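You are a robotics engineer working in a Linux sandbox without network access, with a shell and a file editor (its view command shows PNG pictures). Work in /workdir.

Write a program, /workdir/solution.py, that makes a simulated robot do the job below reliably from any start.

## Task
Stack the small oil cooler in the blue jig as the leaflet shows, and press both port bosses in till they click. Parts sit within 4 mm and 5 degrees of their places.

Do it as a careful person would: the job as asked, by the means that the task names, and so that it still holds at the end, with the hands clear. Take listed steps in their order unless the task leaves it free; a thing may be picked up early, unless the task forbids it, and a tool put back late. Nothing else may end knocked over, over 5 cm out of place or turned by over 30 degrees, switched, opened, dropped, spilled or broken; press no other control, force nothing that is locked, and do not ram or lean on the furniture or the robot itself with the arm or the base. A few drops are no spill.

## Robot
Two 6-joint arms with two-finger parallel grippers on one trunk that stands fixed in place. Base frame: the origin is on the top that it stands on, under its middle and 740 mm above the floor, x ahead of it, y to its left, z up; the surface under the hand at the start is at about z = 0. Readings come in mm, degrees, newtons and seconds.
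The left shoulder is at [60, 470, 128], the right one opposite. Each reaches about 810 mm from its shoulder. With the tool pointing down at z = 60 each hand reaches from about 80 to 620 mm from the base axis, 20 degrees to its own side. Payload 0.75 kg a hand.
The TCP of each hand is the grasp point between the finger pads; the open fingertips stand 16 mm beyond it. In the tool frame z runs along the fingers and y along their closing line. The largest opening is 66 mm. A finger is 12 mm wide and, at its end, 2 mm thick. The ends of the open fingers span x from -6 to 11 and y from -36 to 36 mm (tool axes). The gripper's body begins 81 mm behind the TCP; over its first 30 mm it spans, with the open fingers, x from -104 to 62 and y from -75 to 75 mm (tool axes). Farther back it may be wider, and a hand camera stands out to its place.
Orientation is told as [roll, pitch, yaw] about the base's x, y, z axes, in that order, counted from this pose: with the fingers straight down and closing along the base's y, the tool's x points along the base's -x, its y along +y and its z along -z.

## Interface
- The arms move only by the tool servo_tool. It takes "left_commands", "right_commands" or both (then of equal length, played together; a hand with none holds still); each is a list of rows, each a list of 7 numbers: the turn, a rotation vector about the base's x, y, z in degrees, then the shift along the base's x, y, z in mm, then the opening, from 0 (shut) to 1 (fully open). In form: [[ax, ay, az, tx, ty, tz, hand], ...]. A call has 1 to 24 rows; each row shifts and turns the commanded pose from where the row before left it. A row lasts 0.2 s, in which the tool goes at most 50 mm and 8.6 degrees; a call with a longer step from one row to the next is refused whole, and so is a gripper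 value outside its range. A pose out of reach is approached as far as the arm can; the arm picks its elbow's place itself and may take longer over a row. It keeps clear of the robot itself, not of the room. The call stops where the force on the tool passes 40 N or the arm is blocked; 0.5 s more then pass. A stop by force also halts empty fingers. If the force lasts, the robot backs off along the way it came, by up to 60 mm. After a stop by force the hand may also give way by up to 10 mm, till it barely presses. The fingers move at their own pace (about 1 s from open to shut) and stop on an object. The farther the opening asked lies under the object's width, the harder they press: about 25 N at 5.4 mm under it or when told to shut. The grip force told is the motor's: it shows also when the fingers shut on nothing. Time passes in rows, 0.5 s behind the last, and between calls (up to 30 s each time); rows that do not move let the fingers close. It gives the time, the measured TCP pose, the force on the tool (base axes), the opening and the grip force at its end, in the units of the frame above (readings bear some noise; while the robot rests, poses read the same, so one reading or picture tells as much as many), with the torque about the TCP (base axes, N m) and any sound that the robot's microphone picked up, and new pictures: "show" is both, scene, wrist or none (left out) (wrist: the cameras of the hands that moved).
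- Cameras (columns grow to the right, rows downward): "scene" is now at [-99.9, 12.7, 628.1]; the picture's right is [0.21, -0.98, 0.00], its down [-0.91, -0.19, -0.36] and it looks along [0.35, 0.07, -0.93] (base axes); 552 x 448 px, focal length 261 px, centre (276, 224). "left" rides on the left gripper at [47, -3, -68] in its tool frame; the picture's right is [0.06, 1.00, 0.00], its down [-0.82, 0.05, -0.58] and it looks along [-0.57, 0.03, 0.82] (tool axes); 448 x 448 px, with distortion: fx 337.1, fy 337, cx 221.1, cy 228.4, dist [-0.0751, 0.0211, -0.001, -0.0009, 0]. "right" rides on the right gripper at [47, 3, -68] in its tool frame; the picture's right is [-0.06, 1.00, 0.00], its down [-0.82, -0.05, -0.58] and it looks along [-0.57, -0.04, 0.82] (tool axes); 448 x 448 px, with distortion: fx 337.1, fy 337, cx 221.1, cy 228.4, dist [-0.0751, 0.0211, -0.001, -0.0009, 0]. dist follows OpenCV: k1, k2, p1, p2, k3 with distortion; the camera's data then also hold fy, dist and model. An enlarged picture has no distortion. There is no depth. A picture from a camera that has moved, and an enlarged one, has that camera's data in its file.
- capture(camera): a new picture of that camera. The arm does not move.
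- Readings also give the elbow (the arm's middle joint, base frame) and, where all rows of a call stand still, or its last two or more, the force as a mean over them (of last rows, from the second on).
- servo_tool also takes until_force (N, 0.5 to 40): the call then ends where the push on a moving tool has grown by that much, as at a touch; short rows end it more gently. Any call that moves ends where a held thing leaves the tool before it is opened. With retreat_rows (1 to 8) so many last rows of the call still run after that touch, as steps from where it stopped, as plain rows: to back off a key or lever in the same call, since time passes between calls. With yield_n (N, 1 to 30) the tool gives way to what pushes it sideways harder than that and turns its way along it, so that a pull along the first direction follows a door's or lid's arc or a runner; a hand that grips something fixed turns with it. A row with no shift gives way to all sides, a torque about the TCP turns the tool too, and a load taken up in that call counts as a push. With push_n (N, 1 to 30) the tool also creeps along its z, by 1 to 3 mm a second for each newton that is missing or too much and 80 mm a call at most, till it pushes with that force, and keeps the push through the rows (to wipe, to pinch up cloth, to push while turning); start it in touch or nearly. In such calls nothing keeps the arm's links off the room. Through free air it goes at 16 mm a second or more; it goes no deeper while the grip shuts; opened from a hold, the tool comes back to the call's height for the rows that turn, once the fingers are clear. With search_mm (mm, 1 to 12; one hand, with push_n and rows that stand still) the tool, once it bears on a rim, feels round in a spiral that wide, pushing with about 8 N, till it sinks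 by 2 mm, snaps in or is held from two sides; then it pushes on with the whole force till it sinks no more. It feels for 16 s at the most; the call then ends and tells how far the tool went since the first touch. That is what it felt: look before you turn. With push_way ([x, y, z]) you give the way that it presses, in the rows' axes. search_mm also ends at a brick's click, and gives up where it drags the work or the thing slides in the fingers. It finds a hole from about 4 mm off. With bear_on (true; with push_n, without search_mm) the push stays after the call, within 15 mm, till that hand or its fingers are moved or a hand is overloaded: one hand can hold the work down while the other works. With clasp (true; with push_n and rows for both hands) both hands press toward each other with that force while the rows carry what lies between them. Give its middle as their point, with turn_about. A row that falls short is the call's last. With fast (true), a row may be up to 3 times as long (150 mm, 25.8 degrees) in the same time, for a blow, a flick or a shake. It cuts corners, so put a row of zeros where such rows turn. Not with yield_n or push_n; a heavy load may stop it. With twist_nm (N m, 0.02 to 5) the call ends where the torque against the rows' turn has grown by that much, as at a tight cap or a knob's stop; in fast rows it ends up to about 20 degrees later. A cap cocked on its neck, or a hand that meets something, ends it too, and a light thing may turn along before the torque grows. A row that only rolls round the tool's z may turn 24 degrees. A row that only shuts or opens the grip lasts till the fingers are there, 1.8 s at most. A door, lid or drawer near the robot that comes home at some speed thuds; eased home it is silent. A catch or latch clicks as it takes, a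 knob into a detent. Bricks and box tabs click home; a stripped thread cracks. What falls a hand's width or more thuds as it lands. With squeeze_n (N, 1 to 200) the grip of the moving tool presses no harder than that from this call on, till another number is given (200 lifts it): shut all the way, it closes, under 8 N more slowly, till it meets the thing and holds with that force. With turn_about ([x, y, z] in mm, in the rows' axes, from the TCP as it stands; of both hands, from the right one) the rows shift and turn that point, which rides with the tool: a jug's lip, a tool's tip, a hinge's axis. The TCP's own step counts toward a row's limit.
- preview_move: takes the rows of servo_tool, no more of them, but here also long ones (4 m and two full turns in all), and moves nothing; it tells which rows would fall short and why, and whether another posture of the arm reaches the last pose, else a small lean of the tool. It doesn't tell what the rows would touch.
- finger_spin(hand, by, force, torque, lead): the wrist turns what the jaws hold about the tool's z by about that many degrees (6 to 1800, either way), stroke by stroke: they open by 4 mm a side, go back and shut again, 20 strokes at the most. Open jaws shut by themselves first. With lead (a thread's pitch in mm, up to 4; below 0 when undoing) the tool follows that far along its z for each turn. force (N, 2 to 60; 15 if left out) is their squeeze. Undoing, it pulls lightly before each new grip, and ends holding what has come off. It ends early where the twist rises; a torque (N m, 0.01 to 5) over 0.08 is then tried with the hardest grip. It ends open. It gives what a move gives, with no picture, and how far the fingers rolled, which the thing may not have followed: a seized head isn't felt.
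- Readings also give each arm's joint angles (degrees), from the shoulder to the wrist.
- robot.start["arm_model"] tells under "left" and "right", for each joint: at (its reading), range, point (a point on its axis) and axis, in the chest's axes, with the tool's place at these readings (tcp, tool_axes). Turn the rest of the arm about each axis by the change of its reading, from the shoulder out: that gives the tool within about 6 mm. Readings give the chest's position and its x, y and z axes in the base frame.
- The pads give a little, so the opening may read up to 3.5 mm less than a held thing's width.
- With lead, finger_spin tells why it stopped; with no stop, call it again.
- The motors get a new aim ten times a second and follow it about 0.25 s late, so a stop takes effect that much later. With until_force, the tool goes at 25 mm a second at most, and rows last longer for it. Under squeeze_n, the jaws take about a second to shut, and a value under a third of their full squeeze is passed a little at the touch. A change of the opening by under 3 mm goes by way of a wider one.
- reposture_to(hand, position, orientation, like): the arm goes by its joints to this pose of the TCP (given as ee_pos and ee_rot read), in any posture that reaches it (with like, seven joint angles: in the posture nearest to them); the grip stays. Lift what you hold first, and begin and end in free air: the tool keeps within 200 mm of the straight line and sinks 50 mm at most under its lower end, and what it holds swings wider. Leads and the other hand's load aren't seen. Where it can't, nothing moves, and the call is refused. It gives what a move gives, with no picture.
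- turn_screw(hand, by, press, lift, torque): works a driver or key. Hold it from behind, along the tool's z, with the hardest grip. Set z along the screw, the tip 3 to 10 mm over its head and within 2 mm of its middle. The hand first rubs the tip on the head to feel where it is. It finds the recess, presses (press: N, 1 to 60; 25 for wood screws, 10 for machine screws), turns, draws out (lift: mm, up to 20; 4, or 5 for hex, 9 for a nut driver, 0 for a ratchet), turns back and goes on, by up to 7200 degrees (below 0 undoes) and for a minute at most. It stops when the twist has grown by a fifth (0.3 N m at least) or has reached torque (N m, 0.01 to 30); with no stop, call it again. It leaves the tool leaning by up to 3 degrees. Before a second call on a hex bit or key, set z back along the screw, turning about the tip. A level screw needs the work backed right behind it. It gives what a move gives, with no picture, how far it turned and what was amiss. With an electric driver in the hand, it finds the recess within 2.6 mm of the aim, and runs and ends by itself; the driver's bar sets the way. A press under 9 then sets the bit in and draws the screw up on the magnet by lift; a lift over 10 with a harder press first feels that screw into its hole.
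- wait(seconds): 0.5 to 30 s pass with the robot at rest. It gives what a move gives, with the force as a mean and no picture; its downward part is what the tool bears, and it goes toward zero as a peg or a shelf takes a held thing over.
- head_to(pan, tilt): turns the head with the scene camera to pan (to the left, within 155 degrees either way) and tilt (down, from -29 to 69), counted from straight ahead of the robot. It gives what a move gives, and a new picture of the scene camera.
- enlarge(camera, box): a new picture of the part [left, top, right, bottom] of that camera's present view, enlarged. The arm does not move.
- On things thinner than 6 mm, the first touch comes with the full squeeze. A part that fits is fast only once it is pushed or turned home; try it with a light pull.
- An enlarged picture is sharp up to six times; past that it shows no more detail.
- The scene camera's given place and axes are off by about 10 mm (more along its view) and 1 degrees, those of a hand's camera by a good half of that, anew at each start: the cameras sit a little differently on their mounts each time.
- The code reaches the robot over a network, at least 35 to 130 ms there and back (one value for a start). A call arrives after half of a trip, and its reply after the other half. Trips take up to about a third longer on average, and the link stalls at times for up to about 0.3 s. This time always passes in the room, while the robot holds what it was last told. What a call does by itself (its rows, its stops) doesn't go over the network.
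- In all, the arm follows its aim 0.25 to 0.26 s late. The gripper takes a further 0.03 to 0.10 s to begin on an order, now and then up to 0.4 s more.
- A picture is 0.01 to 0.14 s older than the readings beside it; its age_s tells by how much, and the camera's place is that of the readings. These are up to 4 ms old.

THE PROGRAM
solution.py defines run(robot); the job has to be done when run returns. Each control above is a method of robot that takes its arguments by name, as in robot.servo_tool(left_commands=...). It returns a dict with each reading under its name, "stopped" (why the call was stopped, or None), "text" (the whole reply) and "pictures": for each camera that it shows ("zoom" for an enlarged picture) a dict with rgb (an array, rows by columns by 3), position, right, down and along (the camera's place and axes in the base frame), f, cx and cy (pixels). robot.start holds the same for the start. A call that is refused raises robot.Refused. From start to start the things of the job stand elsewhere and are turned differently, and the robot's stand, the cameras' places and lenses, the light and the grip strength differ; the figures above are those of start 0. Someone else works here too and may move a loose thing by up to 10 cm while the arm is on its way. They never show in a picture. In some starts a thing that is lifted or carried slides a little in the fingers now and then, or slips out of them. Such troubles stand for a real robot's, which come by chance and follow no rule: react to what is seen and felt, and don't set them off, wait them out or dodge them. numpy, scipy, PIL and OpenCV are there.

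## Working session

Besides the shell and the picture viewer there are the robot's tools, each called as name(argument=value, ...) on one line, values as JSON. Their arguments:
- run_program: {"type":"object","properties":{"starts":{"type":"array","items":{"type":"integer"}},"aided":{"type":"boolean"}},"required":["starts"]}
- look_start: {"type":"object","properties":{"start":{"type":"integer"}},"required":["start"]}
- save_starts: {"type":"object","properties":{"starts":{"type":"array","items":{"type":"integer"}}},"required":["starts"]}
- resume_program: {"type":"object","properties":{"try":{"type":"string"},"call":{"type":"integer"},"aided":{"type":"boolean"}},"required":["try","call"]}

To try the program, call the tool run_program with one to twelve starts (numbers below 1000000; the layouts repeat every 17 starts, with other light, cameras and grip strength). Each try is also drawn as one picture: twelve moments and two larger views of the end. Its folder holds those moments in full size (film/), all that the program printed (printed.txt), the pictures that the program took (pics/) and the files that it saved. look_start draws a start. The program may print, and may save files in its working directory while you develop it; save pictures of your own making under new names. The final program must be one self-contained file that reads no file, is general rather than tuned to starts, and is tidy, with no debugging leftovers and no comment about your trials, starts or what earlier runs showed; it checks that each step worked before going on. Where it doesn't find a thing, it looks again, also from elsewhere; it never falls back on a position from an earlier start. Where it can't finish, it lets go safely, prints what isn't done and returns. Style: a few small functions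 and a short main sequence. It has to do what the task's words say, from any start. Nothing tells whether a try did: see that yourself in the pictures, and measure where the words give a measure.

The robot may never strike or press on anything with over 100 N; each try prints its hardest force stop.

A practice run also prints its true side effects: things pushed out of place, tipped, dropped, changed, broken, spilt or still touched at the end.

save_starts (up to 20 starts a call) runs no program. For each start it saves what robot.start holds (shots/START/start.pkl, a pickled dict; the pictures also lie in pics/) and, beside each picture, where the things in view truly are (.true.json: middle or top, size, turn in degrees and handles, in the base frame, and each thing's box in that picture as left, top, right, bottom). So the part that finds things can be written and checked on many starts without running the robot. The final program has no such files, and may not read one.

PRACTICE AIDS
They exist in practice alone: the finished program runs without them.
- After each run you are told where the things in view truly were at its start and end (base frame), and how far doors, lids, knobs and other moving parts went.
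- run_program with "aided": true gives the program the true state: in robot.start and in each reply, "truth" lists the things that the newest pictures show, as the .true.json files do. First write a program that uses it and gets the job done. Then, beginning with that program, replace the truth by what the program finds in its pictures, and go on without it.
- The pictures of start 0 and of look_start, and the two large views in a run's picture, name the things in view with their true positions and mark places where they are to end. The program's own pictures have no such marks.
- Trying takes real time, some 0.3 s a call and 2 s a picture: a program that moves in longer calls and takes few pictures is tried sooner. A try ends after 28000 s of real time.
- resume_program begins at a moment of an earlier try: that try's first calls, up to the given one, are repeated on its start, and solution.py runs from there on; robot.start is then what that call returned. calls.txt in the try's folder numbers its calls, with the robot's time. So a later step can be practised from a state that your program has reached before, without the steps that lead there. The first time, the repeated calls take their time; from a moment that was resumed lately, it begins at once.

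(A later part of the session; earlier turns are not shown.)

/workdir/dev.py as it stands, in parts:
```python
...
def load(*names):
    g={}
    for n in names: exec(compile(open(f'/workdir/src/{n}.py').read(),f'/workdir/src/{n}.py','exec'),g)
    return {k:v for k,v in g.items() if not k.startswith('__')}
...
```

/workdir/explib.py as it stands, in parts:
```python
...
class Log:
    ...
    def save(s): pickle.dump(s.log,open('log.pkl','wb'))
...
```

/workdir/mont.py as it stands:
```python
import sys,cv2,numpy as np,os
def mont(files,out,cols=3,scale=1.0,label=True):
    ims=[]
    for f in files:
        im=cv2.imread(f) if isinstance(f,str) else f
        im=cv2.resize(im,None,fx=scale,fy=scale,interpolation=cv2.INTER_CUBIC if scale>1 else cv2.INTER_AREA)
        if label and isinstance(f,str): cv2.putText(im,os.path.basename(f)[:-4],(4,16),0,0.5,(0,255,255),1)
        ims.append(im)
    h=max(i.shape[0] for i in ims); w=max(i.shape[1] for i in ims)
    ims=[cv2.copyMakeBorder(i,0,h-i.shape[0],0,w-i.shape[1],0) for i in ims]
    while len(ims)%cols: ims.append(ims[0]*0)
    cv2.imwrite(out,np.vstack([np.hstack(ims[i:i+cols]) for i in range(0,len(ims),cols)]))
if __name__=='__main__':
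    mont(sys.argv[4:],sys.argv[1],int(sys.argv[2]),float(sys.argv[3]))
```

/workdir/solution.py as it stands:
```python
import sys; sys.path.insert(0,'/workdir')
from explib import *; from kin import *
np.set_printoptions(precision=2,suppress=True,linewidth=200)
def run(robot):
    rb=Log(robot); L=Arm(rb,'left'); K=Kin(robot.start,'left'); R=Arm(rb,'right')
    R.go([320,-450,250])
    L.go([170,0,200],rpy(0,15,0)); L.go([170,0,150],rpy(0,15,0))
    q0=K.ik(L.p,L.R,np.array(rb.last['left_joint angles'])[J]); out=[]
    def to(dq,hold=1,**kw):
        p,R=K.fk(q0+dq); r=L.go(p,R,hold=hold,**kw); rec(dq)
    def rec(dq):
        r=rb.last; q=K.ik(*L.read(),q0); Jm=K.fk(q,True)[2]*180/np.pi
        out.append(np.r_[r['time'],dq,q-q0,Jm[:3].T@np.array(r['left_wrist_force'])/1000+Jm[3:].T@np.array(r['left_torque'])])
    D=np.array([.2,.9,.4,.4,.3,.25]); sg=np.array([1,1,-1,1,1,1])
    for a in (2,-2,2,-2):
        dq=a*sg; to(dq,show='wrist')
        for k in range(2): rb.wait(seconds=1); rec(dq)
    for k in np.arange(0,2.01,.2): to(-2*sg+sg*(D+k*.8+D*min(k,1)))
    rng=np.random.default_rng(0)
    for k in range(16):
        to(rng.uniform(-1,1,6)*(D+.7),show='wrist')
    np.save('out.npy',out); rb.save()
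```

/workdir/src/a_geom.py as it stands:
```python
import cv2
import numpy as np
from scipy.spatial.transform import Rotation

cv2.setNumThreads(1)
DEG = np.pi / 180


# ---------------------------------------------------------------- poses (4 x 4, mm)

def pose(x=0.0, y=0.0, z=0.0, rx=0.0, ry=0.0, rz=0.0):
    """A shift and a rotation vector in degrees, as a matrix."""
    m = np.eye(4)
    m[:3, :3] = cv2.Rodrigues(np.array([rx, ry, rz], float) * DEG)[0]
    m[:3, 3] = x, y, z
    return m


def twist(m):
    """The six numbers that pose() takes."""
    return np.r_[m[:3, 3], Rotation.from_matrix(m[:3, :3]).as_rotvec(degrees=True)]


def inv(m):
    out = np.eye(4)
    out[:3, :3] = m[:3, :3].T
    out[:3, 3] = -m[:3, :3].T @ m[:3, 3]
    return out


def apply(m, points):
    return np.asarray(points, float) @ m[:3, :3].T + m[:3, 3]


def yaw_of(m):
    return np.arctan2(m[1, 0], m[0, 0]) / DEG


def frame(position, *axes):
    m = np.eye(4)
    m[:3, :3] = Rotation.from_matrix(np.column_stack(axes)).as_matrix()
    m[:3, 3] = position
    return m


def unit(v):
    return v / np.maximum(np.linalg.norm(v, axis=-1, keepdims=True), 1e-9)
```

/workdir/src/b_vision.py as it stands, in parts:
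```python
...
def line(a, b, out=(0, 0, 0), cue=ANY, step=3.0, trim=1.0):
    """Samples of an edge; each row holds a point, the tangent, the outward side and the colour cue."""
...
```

```bash
cd /workdir; cat > src/d_arm.py <<'EOF'


# ---------------------------------------------------------------- an arm with soft, sticky joints

JOINTS = [0, 1, 3, 4, 5, 6]
FULL_GAP = 66.0
DOWN = np.diag([-1.0, 1, -1, 1])


def between(a, b, share):
    """The pose part of the way from a to b, on a straight line."""
    turn = Rotation.from_matrix(b[:3, :3] @ a[:3, :3].T).as_rotvec(degrees=True)
    m = pose(0, 0, 0, *(share * turn)) @ a
    m[:3, 3] = a[:3, 3] + share * (b[:3, 3] - a[:3, 3])
    return m


def offset(a, b):
    """The shift and the turn, in the base's axes, that take pose a to pose b."""
    return np.r_[b[:3, 3] - a[:3, 3], twist(b @ inv(a))[3:]]


class Arm:
    """Takes the true tool along paths: bias is true minus read joint angles; each joint rests sag +- band off its aim."""

    def __init__(self, robot, side):
        self.robot, self.side, self.reply = robot, side, robot.start
        model = robot.start["arm_model"][side]
        chest = frame(robot.start["chest position"], *robot.start["chest axes"])
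        self.zero, self.limits = np.array(model["at"])[JOINTS], np.array(model["range"])[JOINTS].T
        self.points = apply(chest, model["point"])[JOINTS]
        self.axes = unit(np.array(model["axis"])[JOINTS] @ chest[:3, :3].T)
        self.home = chest @ frame(model["tcp"], *model["tool_axes"])
        self.bias, self.opening = np.zeros(6), FULL_GAP
        self.friction = np.c_[np.zeros(6), [0.17, 1.0, 0.5, 0.2, 0.3, 0.22]]
        self.doubt = np.array([np.diag([0.3, 0.15 * band + 0.02]) ** 2 for band in self.friction[:, 1]])
        self.note(robot.start)
        self.aim = self.forward(self.joints)[0]

    def forward(self, joints):
        """The tool's pose, and its shift and turn per degree of each joint."""
        m, axes, points = np.eye(4), [], []
        for axis, point, angle in zip(self.axes, self.points, joints - self.zero):
            axes.append(m[:3, :3] @ axis)
            points.append(apply(m, point))
            m = m @ pose(*point, *(angle * axis)) @ pose(*-point)
        m = m @ self.home
        return m, np.vstack([np.cross(axes, m[:3, 3] - points).T * DEG, np.transpose(axes)])

    def inverse(self, target, joints):
        for _ in range(30):
            m, jacobian = self.forward(joints)
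            step = np.linalg.solve(jacobian, offset(m, target))
            joints = joints + step * min(1, 20 / max(abs(step).max(), 1e-9))
            if abs(step).max() < 0.01:
                return joints
        return np.full(6, np.nan)

    def note(self, reply):
        read = pose(*reply[self.side + "_ee_pos"])
        read[:3, :3] = Rotation.from_euler("xyz", reply[self.side + "_ee_rot"], degrees=True).as_matrix()
        self.reply, self.gap = reply, reply[self.side + "_finger_gap"]
        self.joints = self.inverse(read @ DOWN, np.array(reply[self.side + "_joint angles"])[JOINTS])

    @property
    def tool(self):
        return self.forward(self.joints + self.bias)[0]

    def play(self, aims, **options):
        """Sends the motors through these aims, a row each."""
        rows = []
        for aim in aims:
            step = offset(self.aim, aim)
            parts = int(max(np.linalg.norm(step[:3]) / 49, np.linalg.norm(step[3:]) / 8.5)) + 1
            rows += [[*map(float, np.roll(step, 3) / parts), float(self.opening / FULL_GAP)]] * parts
            self.aim = aim
        for i in range(0, len(rows), 24):
            self.note(self.robot.servo_tool(**{self.side + "_commands": rows[i:i + 24]}, **options))
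            if self.reply["stopped"]:
                self.aim = self.forward(self.joints)[0]
                return False
        return True

    def drive(self, track, learn=True, **options):
        """Runs through read joint angles, each joint led by its friction, and then takes the lead off again."""
        sag, band = self.friction.T
        before, aims, way, travel = self.joints, [], np.zeros(6), 0
        for joints in track:
            step = joints - before
            turned = np.where(abs(step) > 0.004, np.sign(step), way)
            if (turned != way)[:3].any():
                aims.append(before + sag + band * turned)
            way, before, travel = turned, joints, travel + abs(step).max()
            aims.append(joints + sag + band * way)
        pulled = aims[-1]
        aims += [pulled] * HOLD + [before + sag + REST * band * way]
        if self.play([self.forward(aim)[0] for aim in aims], **options) and learn:
            self.doubt[:, 0, 0] += min(0.02 + 0.006 * travel, 0.3) ** 2
            for j in np.flatnonzero(way):
                row = np.array([1, way[j]])
                gain = self.doubt[j] @ row / (row @ self.doubt[j] @ row + 0.12 ** 2)
                self.friction[j] += gain * np.clip(before[j] - self.joints[j], -1, 1)
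                self.doubt[j] += np.diag([0, 1e-4]) - np.outer(gain, row @ self.doubt[j])

    def move(self, *targets, speed=150, **options):
        """Goes through true poses on straight lines, at a speed in mm/s, easing into the last."""
        joints, track, start = self.joints + self.bias, [], self.tool
        for target in targets:
            step = offset(start, target)
            rows = 5 * max(np.linalg.norm(step[:3]), 5 * np.linalg.norm(step[3:])) / speed
            shares = np.linspace(0, 1, int(rows) + 2)[1:]
            if target is targets[-1] and rows * speed > 15:
                shares = np.r_[shares[:-1], 1 - shares[0] * np.array([0.35, 0.1, 0])]
            for share in shares:
                joints = self.inverse(between(start, target, share), joints)
                track.append(joints - self.bias)
            start = target
        self.drive(track, **options)

    def settle(self, target, point=(0, 0, 0), allowed=(0.6, 0.6, 1.5, 0.7, 0.7, 0.7), tries=5):
        """Nudges the fewest joints till a point of the tool is within the allowed shift and turn of its place."""
        for _ in range(tries):
            tool, jacobian = self.forward(self.joints + self.bias)
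            error = offset(tool @ pose(*point), target @ pose(*point)) / allowed
            self.trace.append(error * allowed)
            if abs(error).max() < 1:
                return True
            jacobian[:3] += np.cross(jacobian[3:].T * DEG, tool[:3, :3] @ point).T
            jacobian /= np.array(allowed)[:, None]
            steps = [np.linalg.pinv(jacobian * used) @ error for used in itertools.product((0, 1), repeat=6)]
            best = min(steps, key=lambda step: np.sum((error - jacobian @ step) ** 2)
                       + np.sum((jacobian * SCATTER * (abs(step) > 1e-6)) ** 2))
            self.drive([self.joints + best])
        return False


SCATTER = np.array([0.04, 0.1, 0.1, 0.07, 0.1, 0.1])
HOLD, REST = 1, 0.3
EOF
sed -i '1i import itertools\n' src/a_geom.py
cat > build.py <<'EOF'
import sys
parts=sys.argv[1:]
open('/workdir/solution.py','w').write(''.join(open(f'/workdir/src/{p}.py').read() for p in parts))
EOF
cat > src/x_ctl.py <<'EOF'

import sys; sys.path.insert(0,'/workdir')
from explib import Log
np.set_printoptions(precision=2,suppress=True,linewidth=200)
def run(robot):
    global HOLD,REST
    rb=Log(robot); L=Arm(rb,'left'); R=Arm(rb,'right'); L.trace=[]
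    R.move(pose(320,-450,250)@DOWN)
    base=pose(170,0,150)@DOWN
    L.move(pose(z=50)@base,base); print(offset(L.tool,base))
    rng=np.random.default_rng(0); out=[]
    for HOLD,REST in ((1,.3),(0,.3),(1,1),(2,0)):
        res=[]
        for k in range(10):
            t=pose(*rng.normal(0,[2,2,2]))@base@pose(0,0,0,*rng.normal(0,.4,3))
            L.move(pose(z=25)@t); L.move(t,speed=60)
            L.trace=[]; L.settle(t,(0,0,100),tries=5); a=L.trace
            t=pose(*rng.normal(0,[1.5,1.5,0]))@t
            L.trace=[]; L.settle(t,(0,0,100),tries=5); b=L.trace
            t=pose(z=-12)@t; L.move(t,speed=40); L.trace=[]; L.settle(t,(0,0,100),allowed=[99]*6)
            res.append((a,b,L.trace))
        out.append(res)
        print(HOLD,REST,'first',np.sqrt(np.mean([r[0][0]**2 for r in res],0)),'n',[len(r[0]) for r in res],[len(r[1]) for r in res],'down',np.sqrt(np.mean([r[2][0]**2 for r in res],0)),L.friction.T.ravel())
    import pickle; pickle.dump(out,open('out.pkl','wb')); rb.save()
EOF
python3 build.py a_geom d_arm x_ctl
```

```text
(no output)
```

run_program(starts=[1,8])

```text
start 1: the program ran to its end; ended at 509 s after 298 calls; force stops 0; side effects: none; picture: runs/009_start1/film.png
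truly, at the start (base frame, mm): lower tank middle [185.0, 330.0, 15.0], turned 83.0 degrees; flat tube middle [315.0, 312.0, 64.0], turned -97.0 degrees; flat tube middle [311.0, 282.0, 64.0], turned -97.0 degrees; flat tube middle [308.0, 252.0, 64.0], turned -97.0 degrees; flat tube middle [304.0, 223.0, 64.0], turned -97.0 degrees; flat tube middle [301.0, 193.0, 64.0], turned -97.0 degrees; flat tube middle [298.0, 163.0, 64.0], turned -97.0 degrees; side plate middle [318.0, 340.0, 64.0], turned -97.0 degrees; side plate middle [294.0, 131.0, 64.0], turned -97.0 degrees; fin strip middle [312.0, -209.0, 46.0], turned -92.0 degrees; fin strip middle [311.0, -239.0, 46.0], turned -92.0 degrees; fin strip middle [310.0, -269.0, 46.0], turned -92.0 degrees; fin strip middle [308.0, -299.0, 46.0], turned -92.0 degrees; fin strip middle [307.0, -329.0, 46.0], turned -92.0 degrees; fin strip middle [306.0, -359.0, 46.0], turned -92.0 degrees; fin strip middle [305.0, -389.0, 46.0], turned -92.0 degrees
truly, at the end (base frame, mm): lower tank middle [185.0, 330.0, 15.0], turned 83.0 degrees; flat tube middle [315.0, 312.0, 64.0], turned -97.0 degrees; flat tube middle [311.0, 282.0, 64.0], turned -97.0 degrees; flat tube middle [308.0, 252.0, 64.0], turned -97.0 degrees; flat tube middle [304.0, 223.0, 64.0], turned -97.0 degrees; flat tube middle [301.0, 193.0, 64.0], turned -97.0 degrees; flat tube middle [298.0, 163.0, 64.0], turned -97.0 degrees; side plate middle [318.0, 340.0, 64.0], turned -97.0 degrees; side plate middle [294.0, 131.0, 64.0], turned -97.0 degrees; fin strip middle [312.0, -209.0, 46.0], turned -92.0 degrees; fin strip middle [311.0, -239.0, 46.0], turned -92.0 degrees; fin strip middle [310.0, -269.0, 46.0], turned -92.0 degrees; fin strip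 middle [308.0, -299.0, 46.0], turned -92.0 degrees; fin strip middle [307.0, -329.0, 46.0], turned -92.0 degrees; fin strip middle [306.0, -359.0, 46.0], turned -92.0 degrees; fin strip middle [305.0, -389.0, 46.0], turned -92.0 degrees
[ 0.8 -2.3  4.9 -0.7  0.3  0.3]
1 0.3 first [0.91 0.86 1.61 0.22 0.1  0.15] n [5, 5, 5, 2, 5, 5, 4, 1, 2, 5] [2, 3, 3, 2, 4, 2, 5, 5, 2, 3] down [0.54 1.03 1.12 0.17 0.1  0.07] [-0.11 -0.19 -0.88  0.39  0.44 -0.07  0.12  1.06  0.22  0.15  0.08  0.16]
0 0.3 first [0.67 1.21 1.02 0.14 0.16 0.15] n [1, 4, 4, 2, 1, 2, 2, 5, 2, 3] [1, 2, 5, 2, 3, 1, 5, 5, 2, 4] down [0.78 1.07 1.31 0.22 0.09 0.11] [-0.11  0.1  -1.49  0.53  0.81 -0.12  0.12  1.1   0.36  0.12  0.19  0.16]
1 1 first [0.85 0.83 0.93 0.12 0.13 0.16] n [1, 3, 3, 2, 5, 1, 4, 5, 2, 2] [5, 2, 3, 5, 3, 4, 3, 2, 4, 5] down [0.57 0.77 1.35 0.19 0.11 0.12] [ 0.02 -0.02 -1.28  0.43  0.75  0.1   0.11  1.01  0.38  0.11  0.23  0.12]
2 0 first [0.69 1.01 1.5  0.14 0.07 0.14] n [3, 1, 1, 5, 2, 1, 1, 1, 2, 2] [5, 4, 3, 2, 2, 2, 5, 4, 2, 2] down [0.57 1.01 1.5  0.25 0.06 0.09] [ 0.   -0.1  -1.3   0.46  0.9   0.03  0.12  1.    0.24  0.12  0.24  0.21]

start 8: the program ran to its end; ended at 469 s after 282 calls; force stops 0; side effects: none; picture: runs/009_start8/film.png
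truly, at the start (base frame, mm): lower tank middle [82.0, 213.0, 15.0], turned -21.0 degrees; flat tube middle [304.0, 291.0, 64.0], turned -92.0 degrees; flat tube middle [303.0, 261.0, 64.0], turned -92.0 degrees; flat tube middle [302.0, 231.0, 64.0], turned -92.0 degrees; flat tube middle [301.0, 202.0, 64.0], turned -92.0 degrees; flat tube middle [299.0, 172.0, 64.0], turned -92.0 degrees; flat tube middle [298.0, 142.0, 64.0], turned -92.0 degrees; side plate middle [305.0, 319.0, 64.0], turned -92.0 degrees; side plate middle [297.0, 110.0, 64.0], turned -92.0 degrees; fin strip middle [317.0, -162.0, 46.0], turned -93.0 degrees; fin strip middle [316.0, -192.0, 46.0], turned -93.0 degrees; fin strip middle [314.0, -222.0, 46.0], turned -93.0 degrees; fin strip middle [313.0, -252.0, 46.0], turned -93.0 degrees; fin strip middle [311.0, -282.0, 46.0], turned -93.0 degrees; fin strip middle [310.0, -312.0, 46.0], turned -93.0 degrees; fin strip middle [308.0, -342.0, 46.0], turned -93.0 degrees
truly, at the end (base frame, mm): lower tank middle [82.0, 213.0, 15.0], turned -21.0 degrees; flat tube middle [304.0, 291.0, 64.0], turned -92.0 degrees; flat tube middle [303.0, 261.0, 64.0], turned -92.0 degrees; flat tube middle [302.0, 231.0, 64.0], turned -92.0 degrees; flat tube middle [301.0, 202.0, 64.0], turned -92.0 degrees; flat tube middle [299.0, 172.0, 64.0], turned -92.0 degrees; flat tube middle [298.0, 142.0, 64.0], turned -92.0 degrees; side plate middle [305.0, 319.0, 64.0], turned -92.0 degrees; side plate middle [297.0, 110.0, 64.0], turned -92.0 degrees; fin strip middle [317.0, -162.0, 46.0], turned -93.0 degrees; fin strip middle [316.0, -192.0, 46.0], turned -93.0 degrees; fin strip middle [314.0, -222.0, 46.0], turned -93.0 degrees; fin strip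 middle [313.0, -252.0, 46.0], turned -93.0 degrees; fin strip middle [311.0, -282.0, 46.0], turned -93.0 degrees; fin strip middle [310.0, -312.0, 46.0], turned -93.0 degrees; fin strip middle [308.0, -342.0, 46.0], turned -93.0 degrees
[ 0.1 -0.9  4.  -0.6  0.4  0.1]
1 0.3 first [0.72 1.   1.06 0.13 0.1  0.18] n [3, 3, 1, 2, 4, 3, 2, 2, 5, 2] [3, 3, 3, 3, 5, 2, 2, 4, 2, 5] down [0.72 0.94 0.79 0.15 0.12 0.13] [-0.1  -0.32 -0.54  0.44  0.02 -0.2   0.15  1.21  0.35  0.11  0.26  0.22]
0 0.3 first [0.82 1.01 0.67 0.19 0.1  0.14] n [3, 2, 2, 5, 3, 5, 1, 2, 3, 2] [3, 2, 5, 2, 3, 1, 2, 5, 2, 3] down [0.53 0.64 0.61 0.13 0.07 0.11] [-0.1  -0.37 -0.46  0.35  0.13 -0.03  0.12  1.29  0.28  0.09  0.18  0.18]
1 1 first [0.59 0.72 1.38 0.12 0.13 0.11] n [2, 1, 3, 5, 2, 3, 1, 2, 2, 3] [4, 5, 2, 2, 2, 5, 5, 2, 4, 4] down [0.53 0.67 1.72 0.13 0.09 0.08] [ 0.02 -0.26 -0.69  0.41  0.27  0.12  0.11  1.24  0.27  0.15  0.13  0.16]
2 0 first [0.84 0.58 0.39 0.07 0.1  0.12] n [2, 4, 5, 2, 1, 2, 1, 2, 1, 1] [2, 5, 5, 2, 5, 2, 5, 2, 2, 4] down [0.69 1.26 1.17 0.21 0.1  0.11] [ 0.07 -0.28 -0.47  0.23 -0.04  0.23  0.11  1.23  0.29  0.09  0.26  0.14]
```

```bash
cd /workdir; cat > tmp/an8.py <<'EOF'
import sys; sys.path.insert(0,'/workdir')
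from dev import *
globals().update(load('a_geom','d_arm'))
log=pickle.load(open('runs/009_start1/log.pkl','rb'))
class Rb: start=log[0][2]
A=Arm(Rb,'left'); aim=A.aim; k=0
for n,kw,r in log[1:]:
    if 'left_commands' not in kw: continue
    q0=A.joints.copy(); qs=[]
    for row in kw['left_commands']:
        p=aim[:3,3]+row[3:6]; aim=pose(0,0,0,*row[:3])@aim; aim[:3,3]=p; qs.append(A.inverse(aim,q0))
    A.note(r); k+=1
    if 150<k<200: print(len(qs),'pull',qs[-2]-q0,'moved',A.joints-q0,'lag',qs[-2]-A.joints)
EOF
python3 tmp/an8.py
```

```text
3 pull [-0.26  0.05 -0.78  0.52  0.62 -0.11] moved [-0.01  0.01  0.01 -0.04  0.18 -0.01] lag [-0.25  0.05 -0.79  0.56  0.44 -0.1 ]
3 pull [-0.33  1.73 -2.31  0.52  0.62 -0.38] moved [-0.07  0.36 -0.33 -0.08 -0.15 -0.07] lag [-0.26  1.37 -1.98  0.6   0.77 -0.31]
2 pull [-0.12  0.11 -1.37  0.52  0.28 -0.12] moved [-0.02 -0.05 -0.01  0.01 -0.45 -0.02] lag [-0.1   0.16 -1.36  0.51  0.73 -0.1 ]
2 pull [-0.12  0.11 -1.37  0.52  1.18 -0.12] moved [ 0.01 -0.01  0.24  0.05 -0.02  0.01] lag [-0.13  0.12 -1.61  0.47  1.2  -0.13]
6 pull [ 0.02  1.89  0.08  0.34 -0.73  0.06] moved [-0.01  0.71  1.57 -0.08 -1.48  0.  ] lag [ 0.03  1.18 -1.49  0.42  0.75  0.06]
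8 pull [ 0.38  1.12 -9.43  0.25  8.61 -0.72] moved [ 0.32 -0.01 -7.75 -0.1   7.74 -0.98] lag [ 0.06  1.13 -1.69  0.35  0.88  0.26]
9 pull [ 0.08  1.26  3.6   0.31 -4.23  0.76] moved [-0.03  0.21  4.55  0.   -4.76  0.28] lag [ 0.11  1.05 -0.95  0.31  0.53  0.48]
4 pull [ 0.12  0.04 -1.39  0.48  1.41  0.58] moved [-0.    0.06 -0.34  0.04  1.01  0.39] lag [ 0.12 -0.03 -1.05  0.44  0.4   0.19]
4 pull [ 0.12  0.04 -1.39  0.48  0.27 -0.18] moved [ 0.02 -0.06  0.07 -0.01 -0.43 -0.17] lag [ 0.09  0.09 -1.46  0.48  0.7  -0.  ]
4 pull [-0.05  0.04 -0.86  0.48  0.66  0.14] moved [-0.01 -0.04  0.43  0.15 -0.15 -0.02] lag [-0.04  0.07 -1.29  0.33  0.81  0.15]
4 pull [-0.05 -1.22 -1.46  0.25  0.66  0.14] moved [ 0.02 -0.04 -0.41 -0.05  0.23  0.02] lag [-0.07 -1.18 -1.05  0.3   0.43  0.11]
4 pull [-0.22  1.3  -1.46  0.46  0.66  0.14] moved [-0.03  0.32 -0.17  0.05  0.07 -0.03] lag [-0.19  0.98 -1.29  0.41  0.59  0.17]
7 pull [ 0.18 -1.75  2.15  0.09 -2.71  0.4 ] moved [ 0.2  -0.79  3.14 -0.3  -3.24  0.23] lag [-0.02 -0.96 -0.99  0.4   0.52  0.17]
7 pull [-0.32  1.36 -8.12  0.93  6.72  0.42] moved [-0.17  0.58 -6.71  0.12  6.06  0.21] lag [-0.15  0.79 -1.42  0.81  0.66  0.21]
9 pull [ 0.11  0.89  3.79  0.91 -4.28 -0.09] moved [ 0.22  0.03  4.39  0.34 -4.55 -0.  ] lag [-0.1   0.87 -0.6   0.57  0.27 -0.09]
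4 pull [-0.47 -0.12 -0.69  0.51  0.54 -0.2 ] moved [-0.35  0.03  0.07  0.2  -0.05 -0.36] lag [-0.12 -0.15 -0.76  0.31  0.59  0.17]
3 pull [-0.08 -0.12 -1.15  0.51  0.79  0.38] moved [ 0.03 -0.02  0.01 -0.05  0.2   0.04] lag [-0.12 -0.1  -1.16  0.56  0.59  0.34]
3 pull [-0.08 -0.12 -1.15 -0.04 -0.16  0.43] moved [-0.01 -0.03 -0.   -0.38 -0.57  0.42] lag [-0.08 -0.09 -1.15  0.34  0.41  0.01]
7 pull [-0.26  1.64  0.5   0.74 -1.22 -0.39] moved [-0.03  0.46  1.91  0.08 -2.24 -0.04] lag [-0.23  1.19 -1.41  0.66  1.02 -0.34]
7 pull [ 0.38 -2.6  -6.73 -0.37  8.14 -0.42] moved [ 0.33 -1.62 -5.04 -0.64  7.23 -0.15] lag [ 0.05 -0.99 -1.69  0.27  0.91 -0.27]
8 pull [ 0.06  1.42  3.33  0.23 -3.86 -0.27] moved [ 0.16  0.16  4.45 -0.1  -4.63 -0.19] lag [-0.09  1.26 -1.12  0.33  0.77 -0.08]
4 pull [-0.34  1.31 -1.37  0.48  0.76  0.01] moved [ 0.05  0.31  0.03 -0.07 -0.05  0.06] lag [-0.39  1.   -1.4   0.55  0.81 -0.05]
4 pull [-0.4  -1.17 -1.37  0.48  0.76  0.01] moved [-0.09 -0.12  0.02 -0.    0.1  -0.09] lag [-0.32 -1.06 -1.38  0.48  0.66  0.1 ]
4 pull [-0.45  0.03 -1.37  0.48  0.43  0.01] moved [-0.03  0.02 -0.09  0.02 -0.03 -0.04] lag [-0.42  0.01 -1.28  0.45  0.46  0.05]
4 pull [-0.46  0.03 -1.37  0.48  0.48  0.01] moved [-0.1  -0.04 -0.01  0.02 -0.05 -0.1 ] lag [-0.36  0.07 -1.36  0.45  0.53  0.11]
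7 pull [-0.39  1.6   0.42  0.64 -1.24  0.32] moved [-0.16  0.31  1.67  0.12 -2.05  0.25] lag [-0.24  1.29 -1.25  0.53  0.81  0.07]
8 pull [-0.51  1.09 -9.38  2.08  8.83  0.29] moved [-0.19  0.35 -8.05  1.56  8.05  0.26] lag [-0.31  0.74 -1.33  0.52  0.78  0.03]
7 pull [-0.19 -1.4   3.96  0.22 -4.13 -0.36] moved [-0.02 -0.19  4.44  0.   -4.25 -0.1 ] lag [-0.17 -1.21 -0.48  0.22  0.12 -0.26]
4 pull [-0.19  1.18 -1.09  0.4   0.55 -0.08] moved [-0.05  0.24  0.07  0.05 -0.09 -0.06] lag [-0.13  0.94 -1.16  0.34  0.64 -0.02]
4 pull [-0.4  -0.1  -1.09  0.4   0.32 -0.4 ] moved [-0.08  0.05 -0.1  -0.17 -0.09  0.03] lag [-0.32 -0.15 -1.    0.57  0.41 -0.43]
4 pull [ 0.03 -0.1  -1.09  0.4   0.55 -0.14] moved [-0.03 -0.03  0.05  0.04 -0.21 -0.03] lag [ 0.05 -0.07 -1.15  0.35  0.76 -0.11]
4 pull [ 0.08 -0.1  -1.09  0.4   0.91 -0.14] moved [ 0.04 -0.05  0.39 -0.07 -0.05  0.04] lag [ 0.04 -0.05 -1.48  0.46  0.95 -0.18]
4 pull [ 0.1  -1.42 -1.09  0.4   0.62 -0.14] moved [ 0.04 -0.45 -0.04  0.01 -0.02 -0.25] lag [ 0.06 -0.97 -1.06  0.38  0.64  0.11]
4 pull [ 0.06  1.25 -1.09  0.4   0.62  0.17] moved [-0.03  0.01  0.34  0.07 -0.22 -0.04] lag [ 0.09  1.25 -1.43  0.32  0.84  0.21]
7 pull [ 0.07  1.57  0.78  0.39 -1.44  0.2 ] moved [ 0.04  0.35  1.92 -0.02 -2.18  0.1 ] lag [ 0.03  1.22 -1.14  0.41  0.74  0.1 ]
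7 pull [ 0.11 -2.3  -5.83 -0.4   5.09  0.77] moved [ 0.18 -1.42 -4.12 -0.82  4.12  0.67] lag [-0.07 -0.88 -1.7   0.41  0.97  0.09]
8 pull [-0.39  1.57  3.17  0.75 -3.89 -0.27] moved [-0.05  0.29  4.36 -0.02 -4.55  0.04] lag [-0.34  1.29 -1.18  0.78  0.66 -0.31]
3 pull [-0.16  0.12 -1.35  0.77  0.51 -0.1 ] moved [ 0.   -0.01  0.04  0.32 -0.06 -0.12] lag [-0.16  0.14 -1.39  0.45  0.57  0.03]
4 pull [-0.45  0.12 -1.35  0.47  0.75 -0.1 ] moved [-0.33  0.01 -0.01  0.    0.01 -0.23] lag [-0.12  0.11 -1.34  0.46  0.74  0.13]
4 pull [ 0.21  0.12 -1.35  0.47  0.75  0.26] moved [ 0.04 -0.04  0.06 -0.05 -0.24  0.04] lag [ 0.17  0.16 -1.41  0.52  0.99  0.22]
4 pull [ 0.25  0.12 -1.35  0.47  0.99  0.31] moved [ 0.01 -0.    0.02  0.1   0.   -0.  ] lag [ 0.24  0.12 -1.37  0.37  0.99  0.31]
4 pull [ 0.22  0.12 -1.35  0.47  0.77  0.29] moved [ 0.01 -0.    0.01  0.   -0.   -0.09] lag [ 0.21  0.13 -1.36  0.47  0.77  0.38]
4 pull [ 0.32  0.12 -1.35  0.47  1.22  0.51] moved [ 0.11 -0.07  0.05  0.08  0.55  0.11] lag [ 0.21  0.19 -1.4   0.39  0.67  0.4 ]
3 pull [-0.02  0.12 -1.35  0.47  0.29  0.36] moved [ 0.02  0.1  -0.17 -0.05 -0.16  0.03] lag [-0.04  0.02 -1.19  0.52  0.45  0.34]
7 pull [ 0.32  1.37  1.01  0.12 -1.78  0.56] moved [ 0.15  0.11  2.02 -0.27 -2.29  0.16] lag [ 0.17  1.26 -1.01  0.39  0.51  0.4 ]
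8 pull [-0.37  1.48 -9.26 -0.26  9.58 -0.7 ] moved [-0.38  0.21 -7.31 -0.5   8.42 -0.64] lag [ 0.01  1.27 -1.94  0.24  1.15 -0.05]
7 pull [ 0.4   1.52  2.97  0.18 -3.69  0.43] moved [ 0.19  0.29  4.16 -0.02 -4.35  0.21] lag [ 0.21  1.22 -1.19  0.21  0.65  0.21]
4 pull [ 0.36  0.16 -1.48  0.41  1.37  0.08] moved [ 0.34  0.02 -0.03 -0.07  0.3   0.05] lag [ 0.01  0.14 -1.45  0.47  1.07  0.03]
4 pull [-0.29  0.16 -1.48  0.41  1.13  0.08] moved [-0.05 -0.09  0.05 -0.02  0.14  0.05] lag [-0.24  0.25 -1.53  0.43  0.99  0.03]
```

```bash
cd /workdir; cat > src/x_ctl.py <<'EOF'

import sys; sys.path.insert(0,'/workdir')
from explib import Log
np.set_printoptions(precision=2,suppress=True,linewidth=200)
def run(robot):
    rb=Log(robot); L=Arm(rb,'left'); R=Arm(rb,'right'); L.trace=[]
    R.move(pose(320,-450,250)@DOWN)
    base=pose(60,0,150)@DOWN; base[0,3]=170
    L.move(pose(z=50)@base,base)
    rad=unit(np.array([110,-470,0.])); tan=np.cross([0,0,1],rad); A=np.array([rad,tan,[0,0,1]])
    out={}
    def rec(tag): out.setdefault(tag,[]).append(np.r_[L.reply['time'],A@offset(base,L.tool)[:3],A@offset(base,L.tool)[3:]])
    def go(d,n,hold=0,**kw): L.note(rb.servo_tool(left_commands=[[0,0,0,*map(float,np.array(d)@A/n),1]]*n+[[0,0,0,0,0,0,1]]*hold,**kw))
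    for k in range(6): go([0,0,0],1); rec('still')
    for n in(1,4,14):
        for k in range(8):
            go([-8,0,25],2); go([8,0,-25],n); rec(f'down{n}')
    for k in range(10): go([0,0,0],1); rec('after')
    for k in range(6): L.note(rb.wait(seconds=2)); rec('wait')
    for k in range(30): go([.4,0,0],1); rec('creep')
    for k in range(20): go([0,.4,0],1); rec('creept')
    import pickle; pickle.dump(out,open('out.pkl','wb')); rb.save()
EOF
python3 build.py a_geom d_arm x_ctl
```

```text
(no output)
```

run_program(starts=[8])

```text
start 8: the program ran to its end; ended at 142 s after 122 calls; force stops 0; side effects: none; picture: runs/010_start8/film.png
truly, at the start (base frame, mm): lower tank middle [82.0, 213.0, 15.0], turned -21.0 degrees; flat tube middle [304.0, 291.0, 64.0], turned -92.0 degrees; flat tube middle [303.0, 261.0, 64.0], turned -92.0 degrees; flat tube middle [302.0, 231.0, 64.0], turned -92.0 degrees; flat tube middle [301.0, 202.0, 64.0], turned -92.0 degrees; flat tube middle [299.0, 172.0, 64.0], turned -92.0 degrees; flat tube middle [298.0, 142.0, 64.0], turned -92.0 degrees; side plate middle [305.0, 319.0, 64.0], turned -92.0 degrees; side plate middle [297.0, 110.0, 64.0], turned -92.0 degrees; fin strip middle [317.0, -162.0, 46.0], turned -93.0 degrees; fin strip middle [316.0, -192.0, 46.0], turned -93.0 degrees; fin strip middle [314.0, -222.0, 46.0], turned -93.0 degrees; fin strip middle [313.0, -252.0, 46.0], turned -93.0 degrees; fin strip middle [311.0, -282.0, 46.0], turned -93.0 degrees; fin strip middle [310.0, -312.0, 46.0], turned -93.0 degrees; fin strip middle [308.0, -342.0, 46.0], turned -93.0 degrees
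truly, at the end (base frame, mm): lower tank middle [82.0, 213.0, 15.0], turned -21.0 degrees; flat tube middle [304.0, 291.0, 64.0], turned -92.0 degrees; flat tube middle [303.0, 261.0, 64.0], turned -92.0 degrees; flat tube middle [302.0, 231.0, 64.0], turned -92.0 degrees; flat tube middle [301.0, 202.0, 64.0], turned -92.0 degrees; flat tube middle [299.0, 172.0, 64.0], turned -92.0 degrees; flat tube middle [298.0, 142.0, 64.0], turned -92.0 degrees; side plate middle [305.0, 319.0, 64.0], turned -92.0 degrees; side plate middle [297.0, 110.0, 64.0], turned -92.0 degrees; fin strip middle [317.0, -162.0, 46.0], turned -93.0 degrees; fin strip middle [316.0, -192.0, 46.0], turned -93.0 degrees; fin strip middle [314.0, -222.0, 46.0], turned -93.0 degrees; fin strip middle [313.0, -252.0, 46.0], turned -93.0 degrees; fin strip middle [311.0, -282.0, 46.0], turned -93.0 degrees; fin strip middle [310.0, -312.0, 46.0], turned -93.0 degrees; fin strip middle [308.0, -342.0, 46.0], turned -93.0 degrees
```

```bash
cd /workdir; python3 -c "
import pickle,numpy as np
np.set_printoptions(precision=1,suppress=True,linewidth=220)
for k,v in pickle.load(open('runs/010_start8/out.pkl','rb')).items(): print(k); print(np.array(v).T[1:6])
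"
```

```text
still
[[-0.9 -0.9 -0.9 -1.  -0.9 -0.9]
 [ 0.1  0.1  0.   0.   0.   0. ]
 [-4.  -4.1 -4.1 -4.1 -4.1 -4.1]
 [ 0.5  0.5  0.5  0.5  0.5  0.5]
 [ 0.5  0.5  0.5  0.5  0.5  0.5]]
down1
[[-1.1  0.1  0.1 -0.2 -0.7 -1.5 -0.5 -1.2]
 [ 0.2  0.1 -0.  -0.8 -1.  -1.4 -1.2 -1.2]
 [-0.7  1.9  2.2  0.2 -1.1 -1.5  1.6  0.8]
 [ 0.5  0.5  0.5  0.5  0.5  0.6  0.5  0.5]
 [ 0.4  0.1 -0.   0.1  0.1  0.3 -0.  -0. ]]
down4
[[-1.  -1.2 -0.7 -1.3 -1.9 -1.6 -2.  -2.5]
 [-0.8 -0.3 -0.1 -0.1  0.   0.4  0.9  1.2]
 [ 1.4  1.1  1.5  0.8  0.1  1.2  0.3  0.2]
 [ 0.5  0.5  0.5  0.5  0.5  0.5  0.5  0.5]
 [-0.  -0.  -0.1 -0.   0.1 -0.   0.1  0.1]]
down14
[[-1.7 -1.3 -0.2 -0.2  0.2  1.2  1.   2.4]
 [ 1.1  1.1  0.4 -0.1 -0.5 -1.2 -1.  -2.3]
 [ 2.   4.2  4.2  3.3  4.5  3.   3.4  3.1]
 [ 0.5  0.6  0.5  0.5  0.5  0.5  0.5  0.5]
 [-0.1 -0.1 -0.3 -0.3 -0.3 -0.3 -0.3 -0.3]]
after
[[ 2.3  2.4  2.4  2.1  2.1  2.   2.   2.   1.9  1.9]
 [-2.3 -2.4 -2.4 -2.2 -2.2 -2.3 -2.5 -2.5 -2.5 -2.6]
 [ 2.8  2.4  2.1  1.8  1.6  1.4  1.2  0.9  0.7  0.5]
 [ 0.5  0.6  0.6  0.6  0.6  0.6  0.6  0.6  0.6  0.5]
 [-0.3 -0.2 -0.2 -0.2 -0.2 -0.1 -0.1 -0.1 -0.1 -0. ]]
wait
[[ 1.8  1.7  1.8  1.8  1.7  1.8]
 [-2.7 -2.7 -2.4 -2.4 -2.5 -2.6]
 [ 0.1 -0.4 -1.  -1.3 -1.8 -2.1]
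 [ 0.5  0.5  0.5  0.6  0.6  0.6]
 [-0.   0.1  0.1  0.2  0.2  0.2]]
creep
[[ 1.8  1.8  1.9  2.   2.1  2.1  2.8  2.9  3.   4.   4.5  5.   5.5  5.7  6.4  6.6  7.1  7.2  8.2  8.7  9.3  9.5  9.6  9.7 10.3 11.2 11.4 12.4 12.9 13.1]
 [-2.6 -2.6 -2.5 -2.5 -2.5 -2.4 -2.5 -2.4 -2.5 -2.6 -2.4 -2.4 -2.4 -2.4 -2.3 -2.3 -2.7 -2.6 -2.4 -2.3 -2.5 -2.4 -2.5 -2.5 -2.4 -2.5 -2.5 -2.4 -2.3 -2.3]
 [-2.2 -2.2 -2.1 -2.1 -2.1 -2.  -2.2 -2.1 -2.1 -2.2 -1.6 -1.7 -1.8 -1.8 -1.  -0.9 -1.  -0.9 -0.7 -0.7 -0.8 -0.8 -0.7 -0.7 -2.  -1.5 -1.4 -1.8 -2.1 -2. ]
 [ 0.6  0.6  0.6  0.6  0.6  0.6  0.6  0.6  0.5  0.6  0.6  0.6  0.6  0.5  0.6  0.5  0.6  0.5  0.5  0.5  0.5  0.5  0.5  0.5  0.6  0.5  0.5  0.6  0.5  0.5]
 [ 0.2  0.2  0.2  0.2  0.2  0.2  0.2  0.2  0.1  0.2  0.2  0.2  0.2  0.1  0.2  0.1  0.2  0.1  0.1  0.1  0.1  0.1  0.1  0.1  0.2  0.1  0.1  0.2  0.1  0.1]]
creept
[[13.  13.2 13.2 13.3 13.3 13.3 13.5 13.5 13.3 13.5 13.6 13.6 13.8 13.4 13.7 13.7 13.6 13.6 13.3 13.7]
 [-2.3 -2.3 -2.3 -2.2 -1.7 -1.2 -1.3 -0.8  0.2  0.4  1.4  1.6  1.7  2.   2.5  2.7  2.7  3.1  3.7  4.5]
 [-1.6 -1.7 -1.7 -1.8 -1.9 -2.  -2.  -2.  -2.1 -2.2 -2.2 -2.3 -2.3 -2.3 -2.3 -2.5 -2.7 -2.8 -2.8 -2.9]
 [ 0.6  0.5  0.5  0.6  0.6  0.6  0.6  0.6  0.6  0.6  0.6  0.6  0.6  0.6  0.6  0.6  0.6  0.6  0.6  0.6]
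 [ 0.2  0.1  0.1  0.2  0.2  0.2  0.2  0.2  0.2  0.2  0.2  0.2  0.2  0.2  0.2  0.2  0.2  0.2  0.2  0.3]]
```

```bash
cd /workdir; python3 mont.py tmp/a.png 3 1 runs/006_start10/pics/00[234]*.png runs/007_start14/pics/00[234]*.png; python3 -c "
import pickle
l=pickle.load(open('runs/006_start10/log.pkl','rb'))
for n,k,r in l: print(n,{a:b for a,b in k.items() if 'comm' not in a},r.get('pictures',{}).get('zoom'))"; cat shots/0/pics/000_scene.true.json | head -c 700
```

```text
start {} None
servo_tool {'show': 'wrist'} None
head_to {'pan': 0, 'tilt': 69} None
enlarge {'camera': 'scene', 'box': [47, 107, 285, 319]} {'position': array([-9.87e+01,  1.00e-01,  6.28e+02]), 'right': array([ 4.e-04, -1.e+00,  0.e+00]), 'down': array([-9.324e-01, -3.000e-04, -3.613e-01]), 'along': array([ 3.613e-01,  1.000e-04, -9.324e-01]), 'f': 600.8, 'cx': 508.5, 'cy': 247.2, 'age_s': 0.022}
enlarge {'camera': 'scene', 'box': [266, 107, 505, 319]} {'position': array([-9.87e+01,  1.00e-01,  6.28e+02]), 'right': array([ 4.e-04, -1.e+00,  0.e+00]), 'down': array([-9.324e-01, -3.000e-04, -3.613e-01]), 'along': array([ 3.613e-01,  1.000e-04, -9.324e-01]), 'f': 600.8, 'cx': 44.6, 'cy': 247.2, 'age_s': 0.039}
servo_tool {'show': 'wrist'} None
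servo_tool {'show': 'wrist'} None
{"time_s": 0.0, "things": [{"name": "lower tank", "centre": [97.0, 307.0, 15.0], "size": [160.0, 54.0, 30.0], "yaw": 78.0, "tilt": 0, "foot_top_z": [0.0, 30.0], "box": [148, 193, 216, 238]}, {"name": "flat tube", "centre": [250.0, 270.0, 64.0], "size": [8.0, 36.0, 116.0], "yaw": -75.0, "tilt": 0, "foot_top_z": [6.0, 122.0], "box": [202, 136, 215, 172]}, {"name": "flat tube", "centre": [258.0, 241.0, 64.0], "size": [8.0, 36.0, 116.0], "yaw": -75.0, "tilt": 0, "foot_top_z": [6.0, 122.0], "box": [214, 136, 226, 171]}, {"name": "flat tube", "centre": [266.0, 212.0, 64.0], "size": [8.0, 36.0, 116.0], "yaw": -75.0, "tilt": 0, "foot_top_z": [6.0, 122.0], "box": [227, 135, 237, 171]}, {"name": "flat
```

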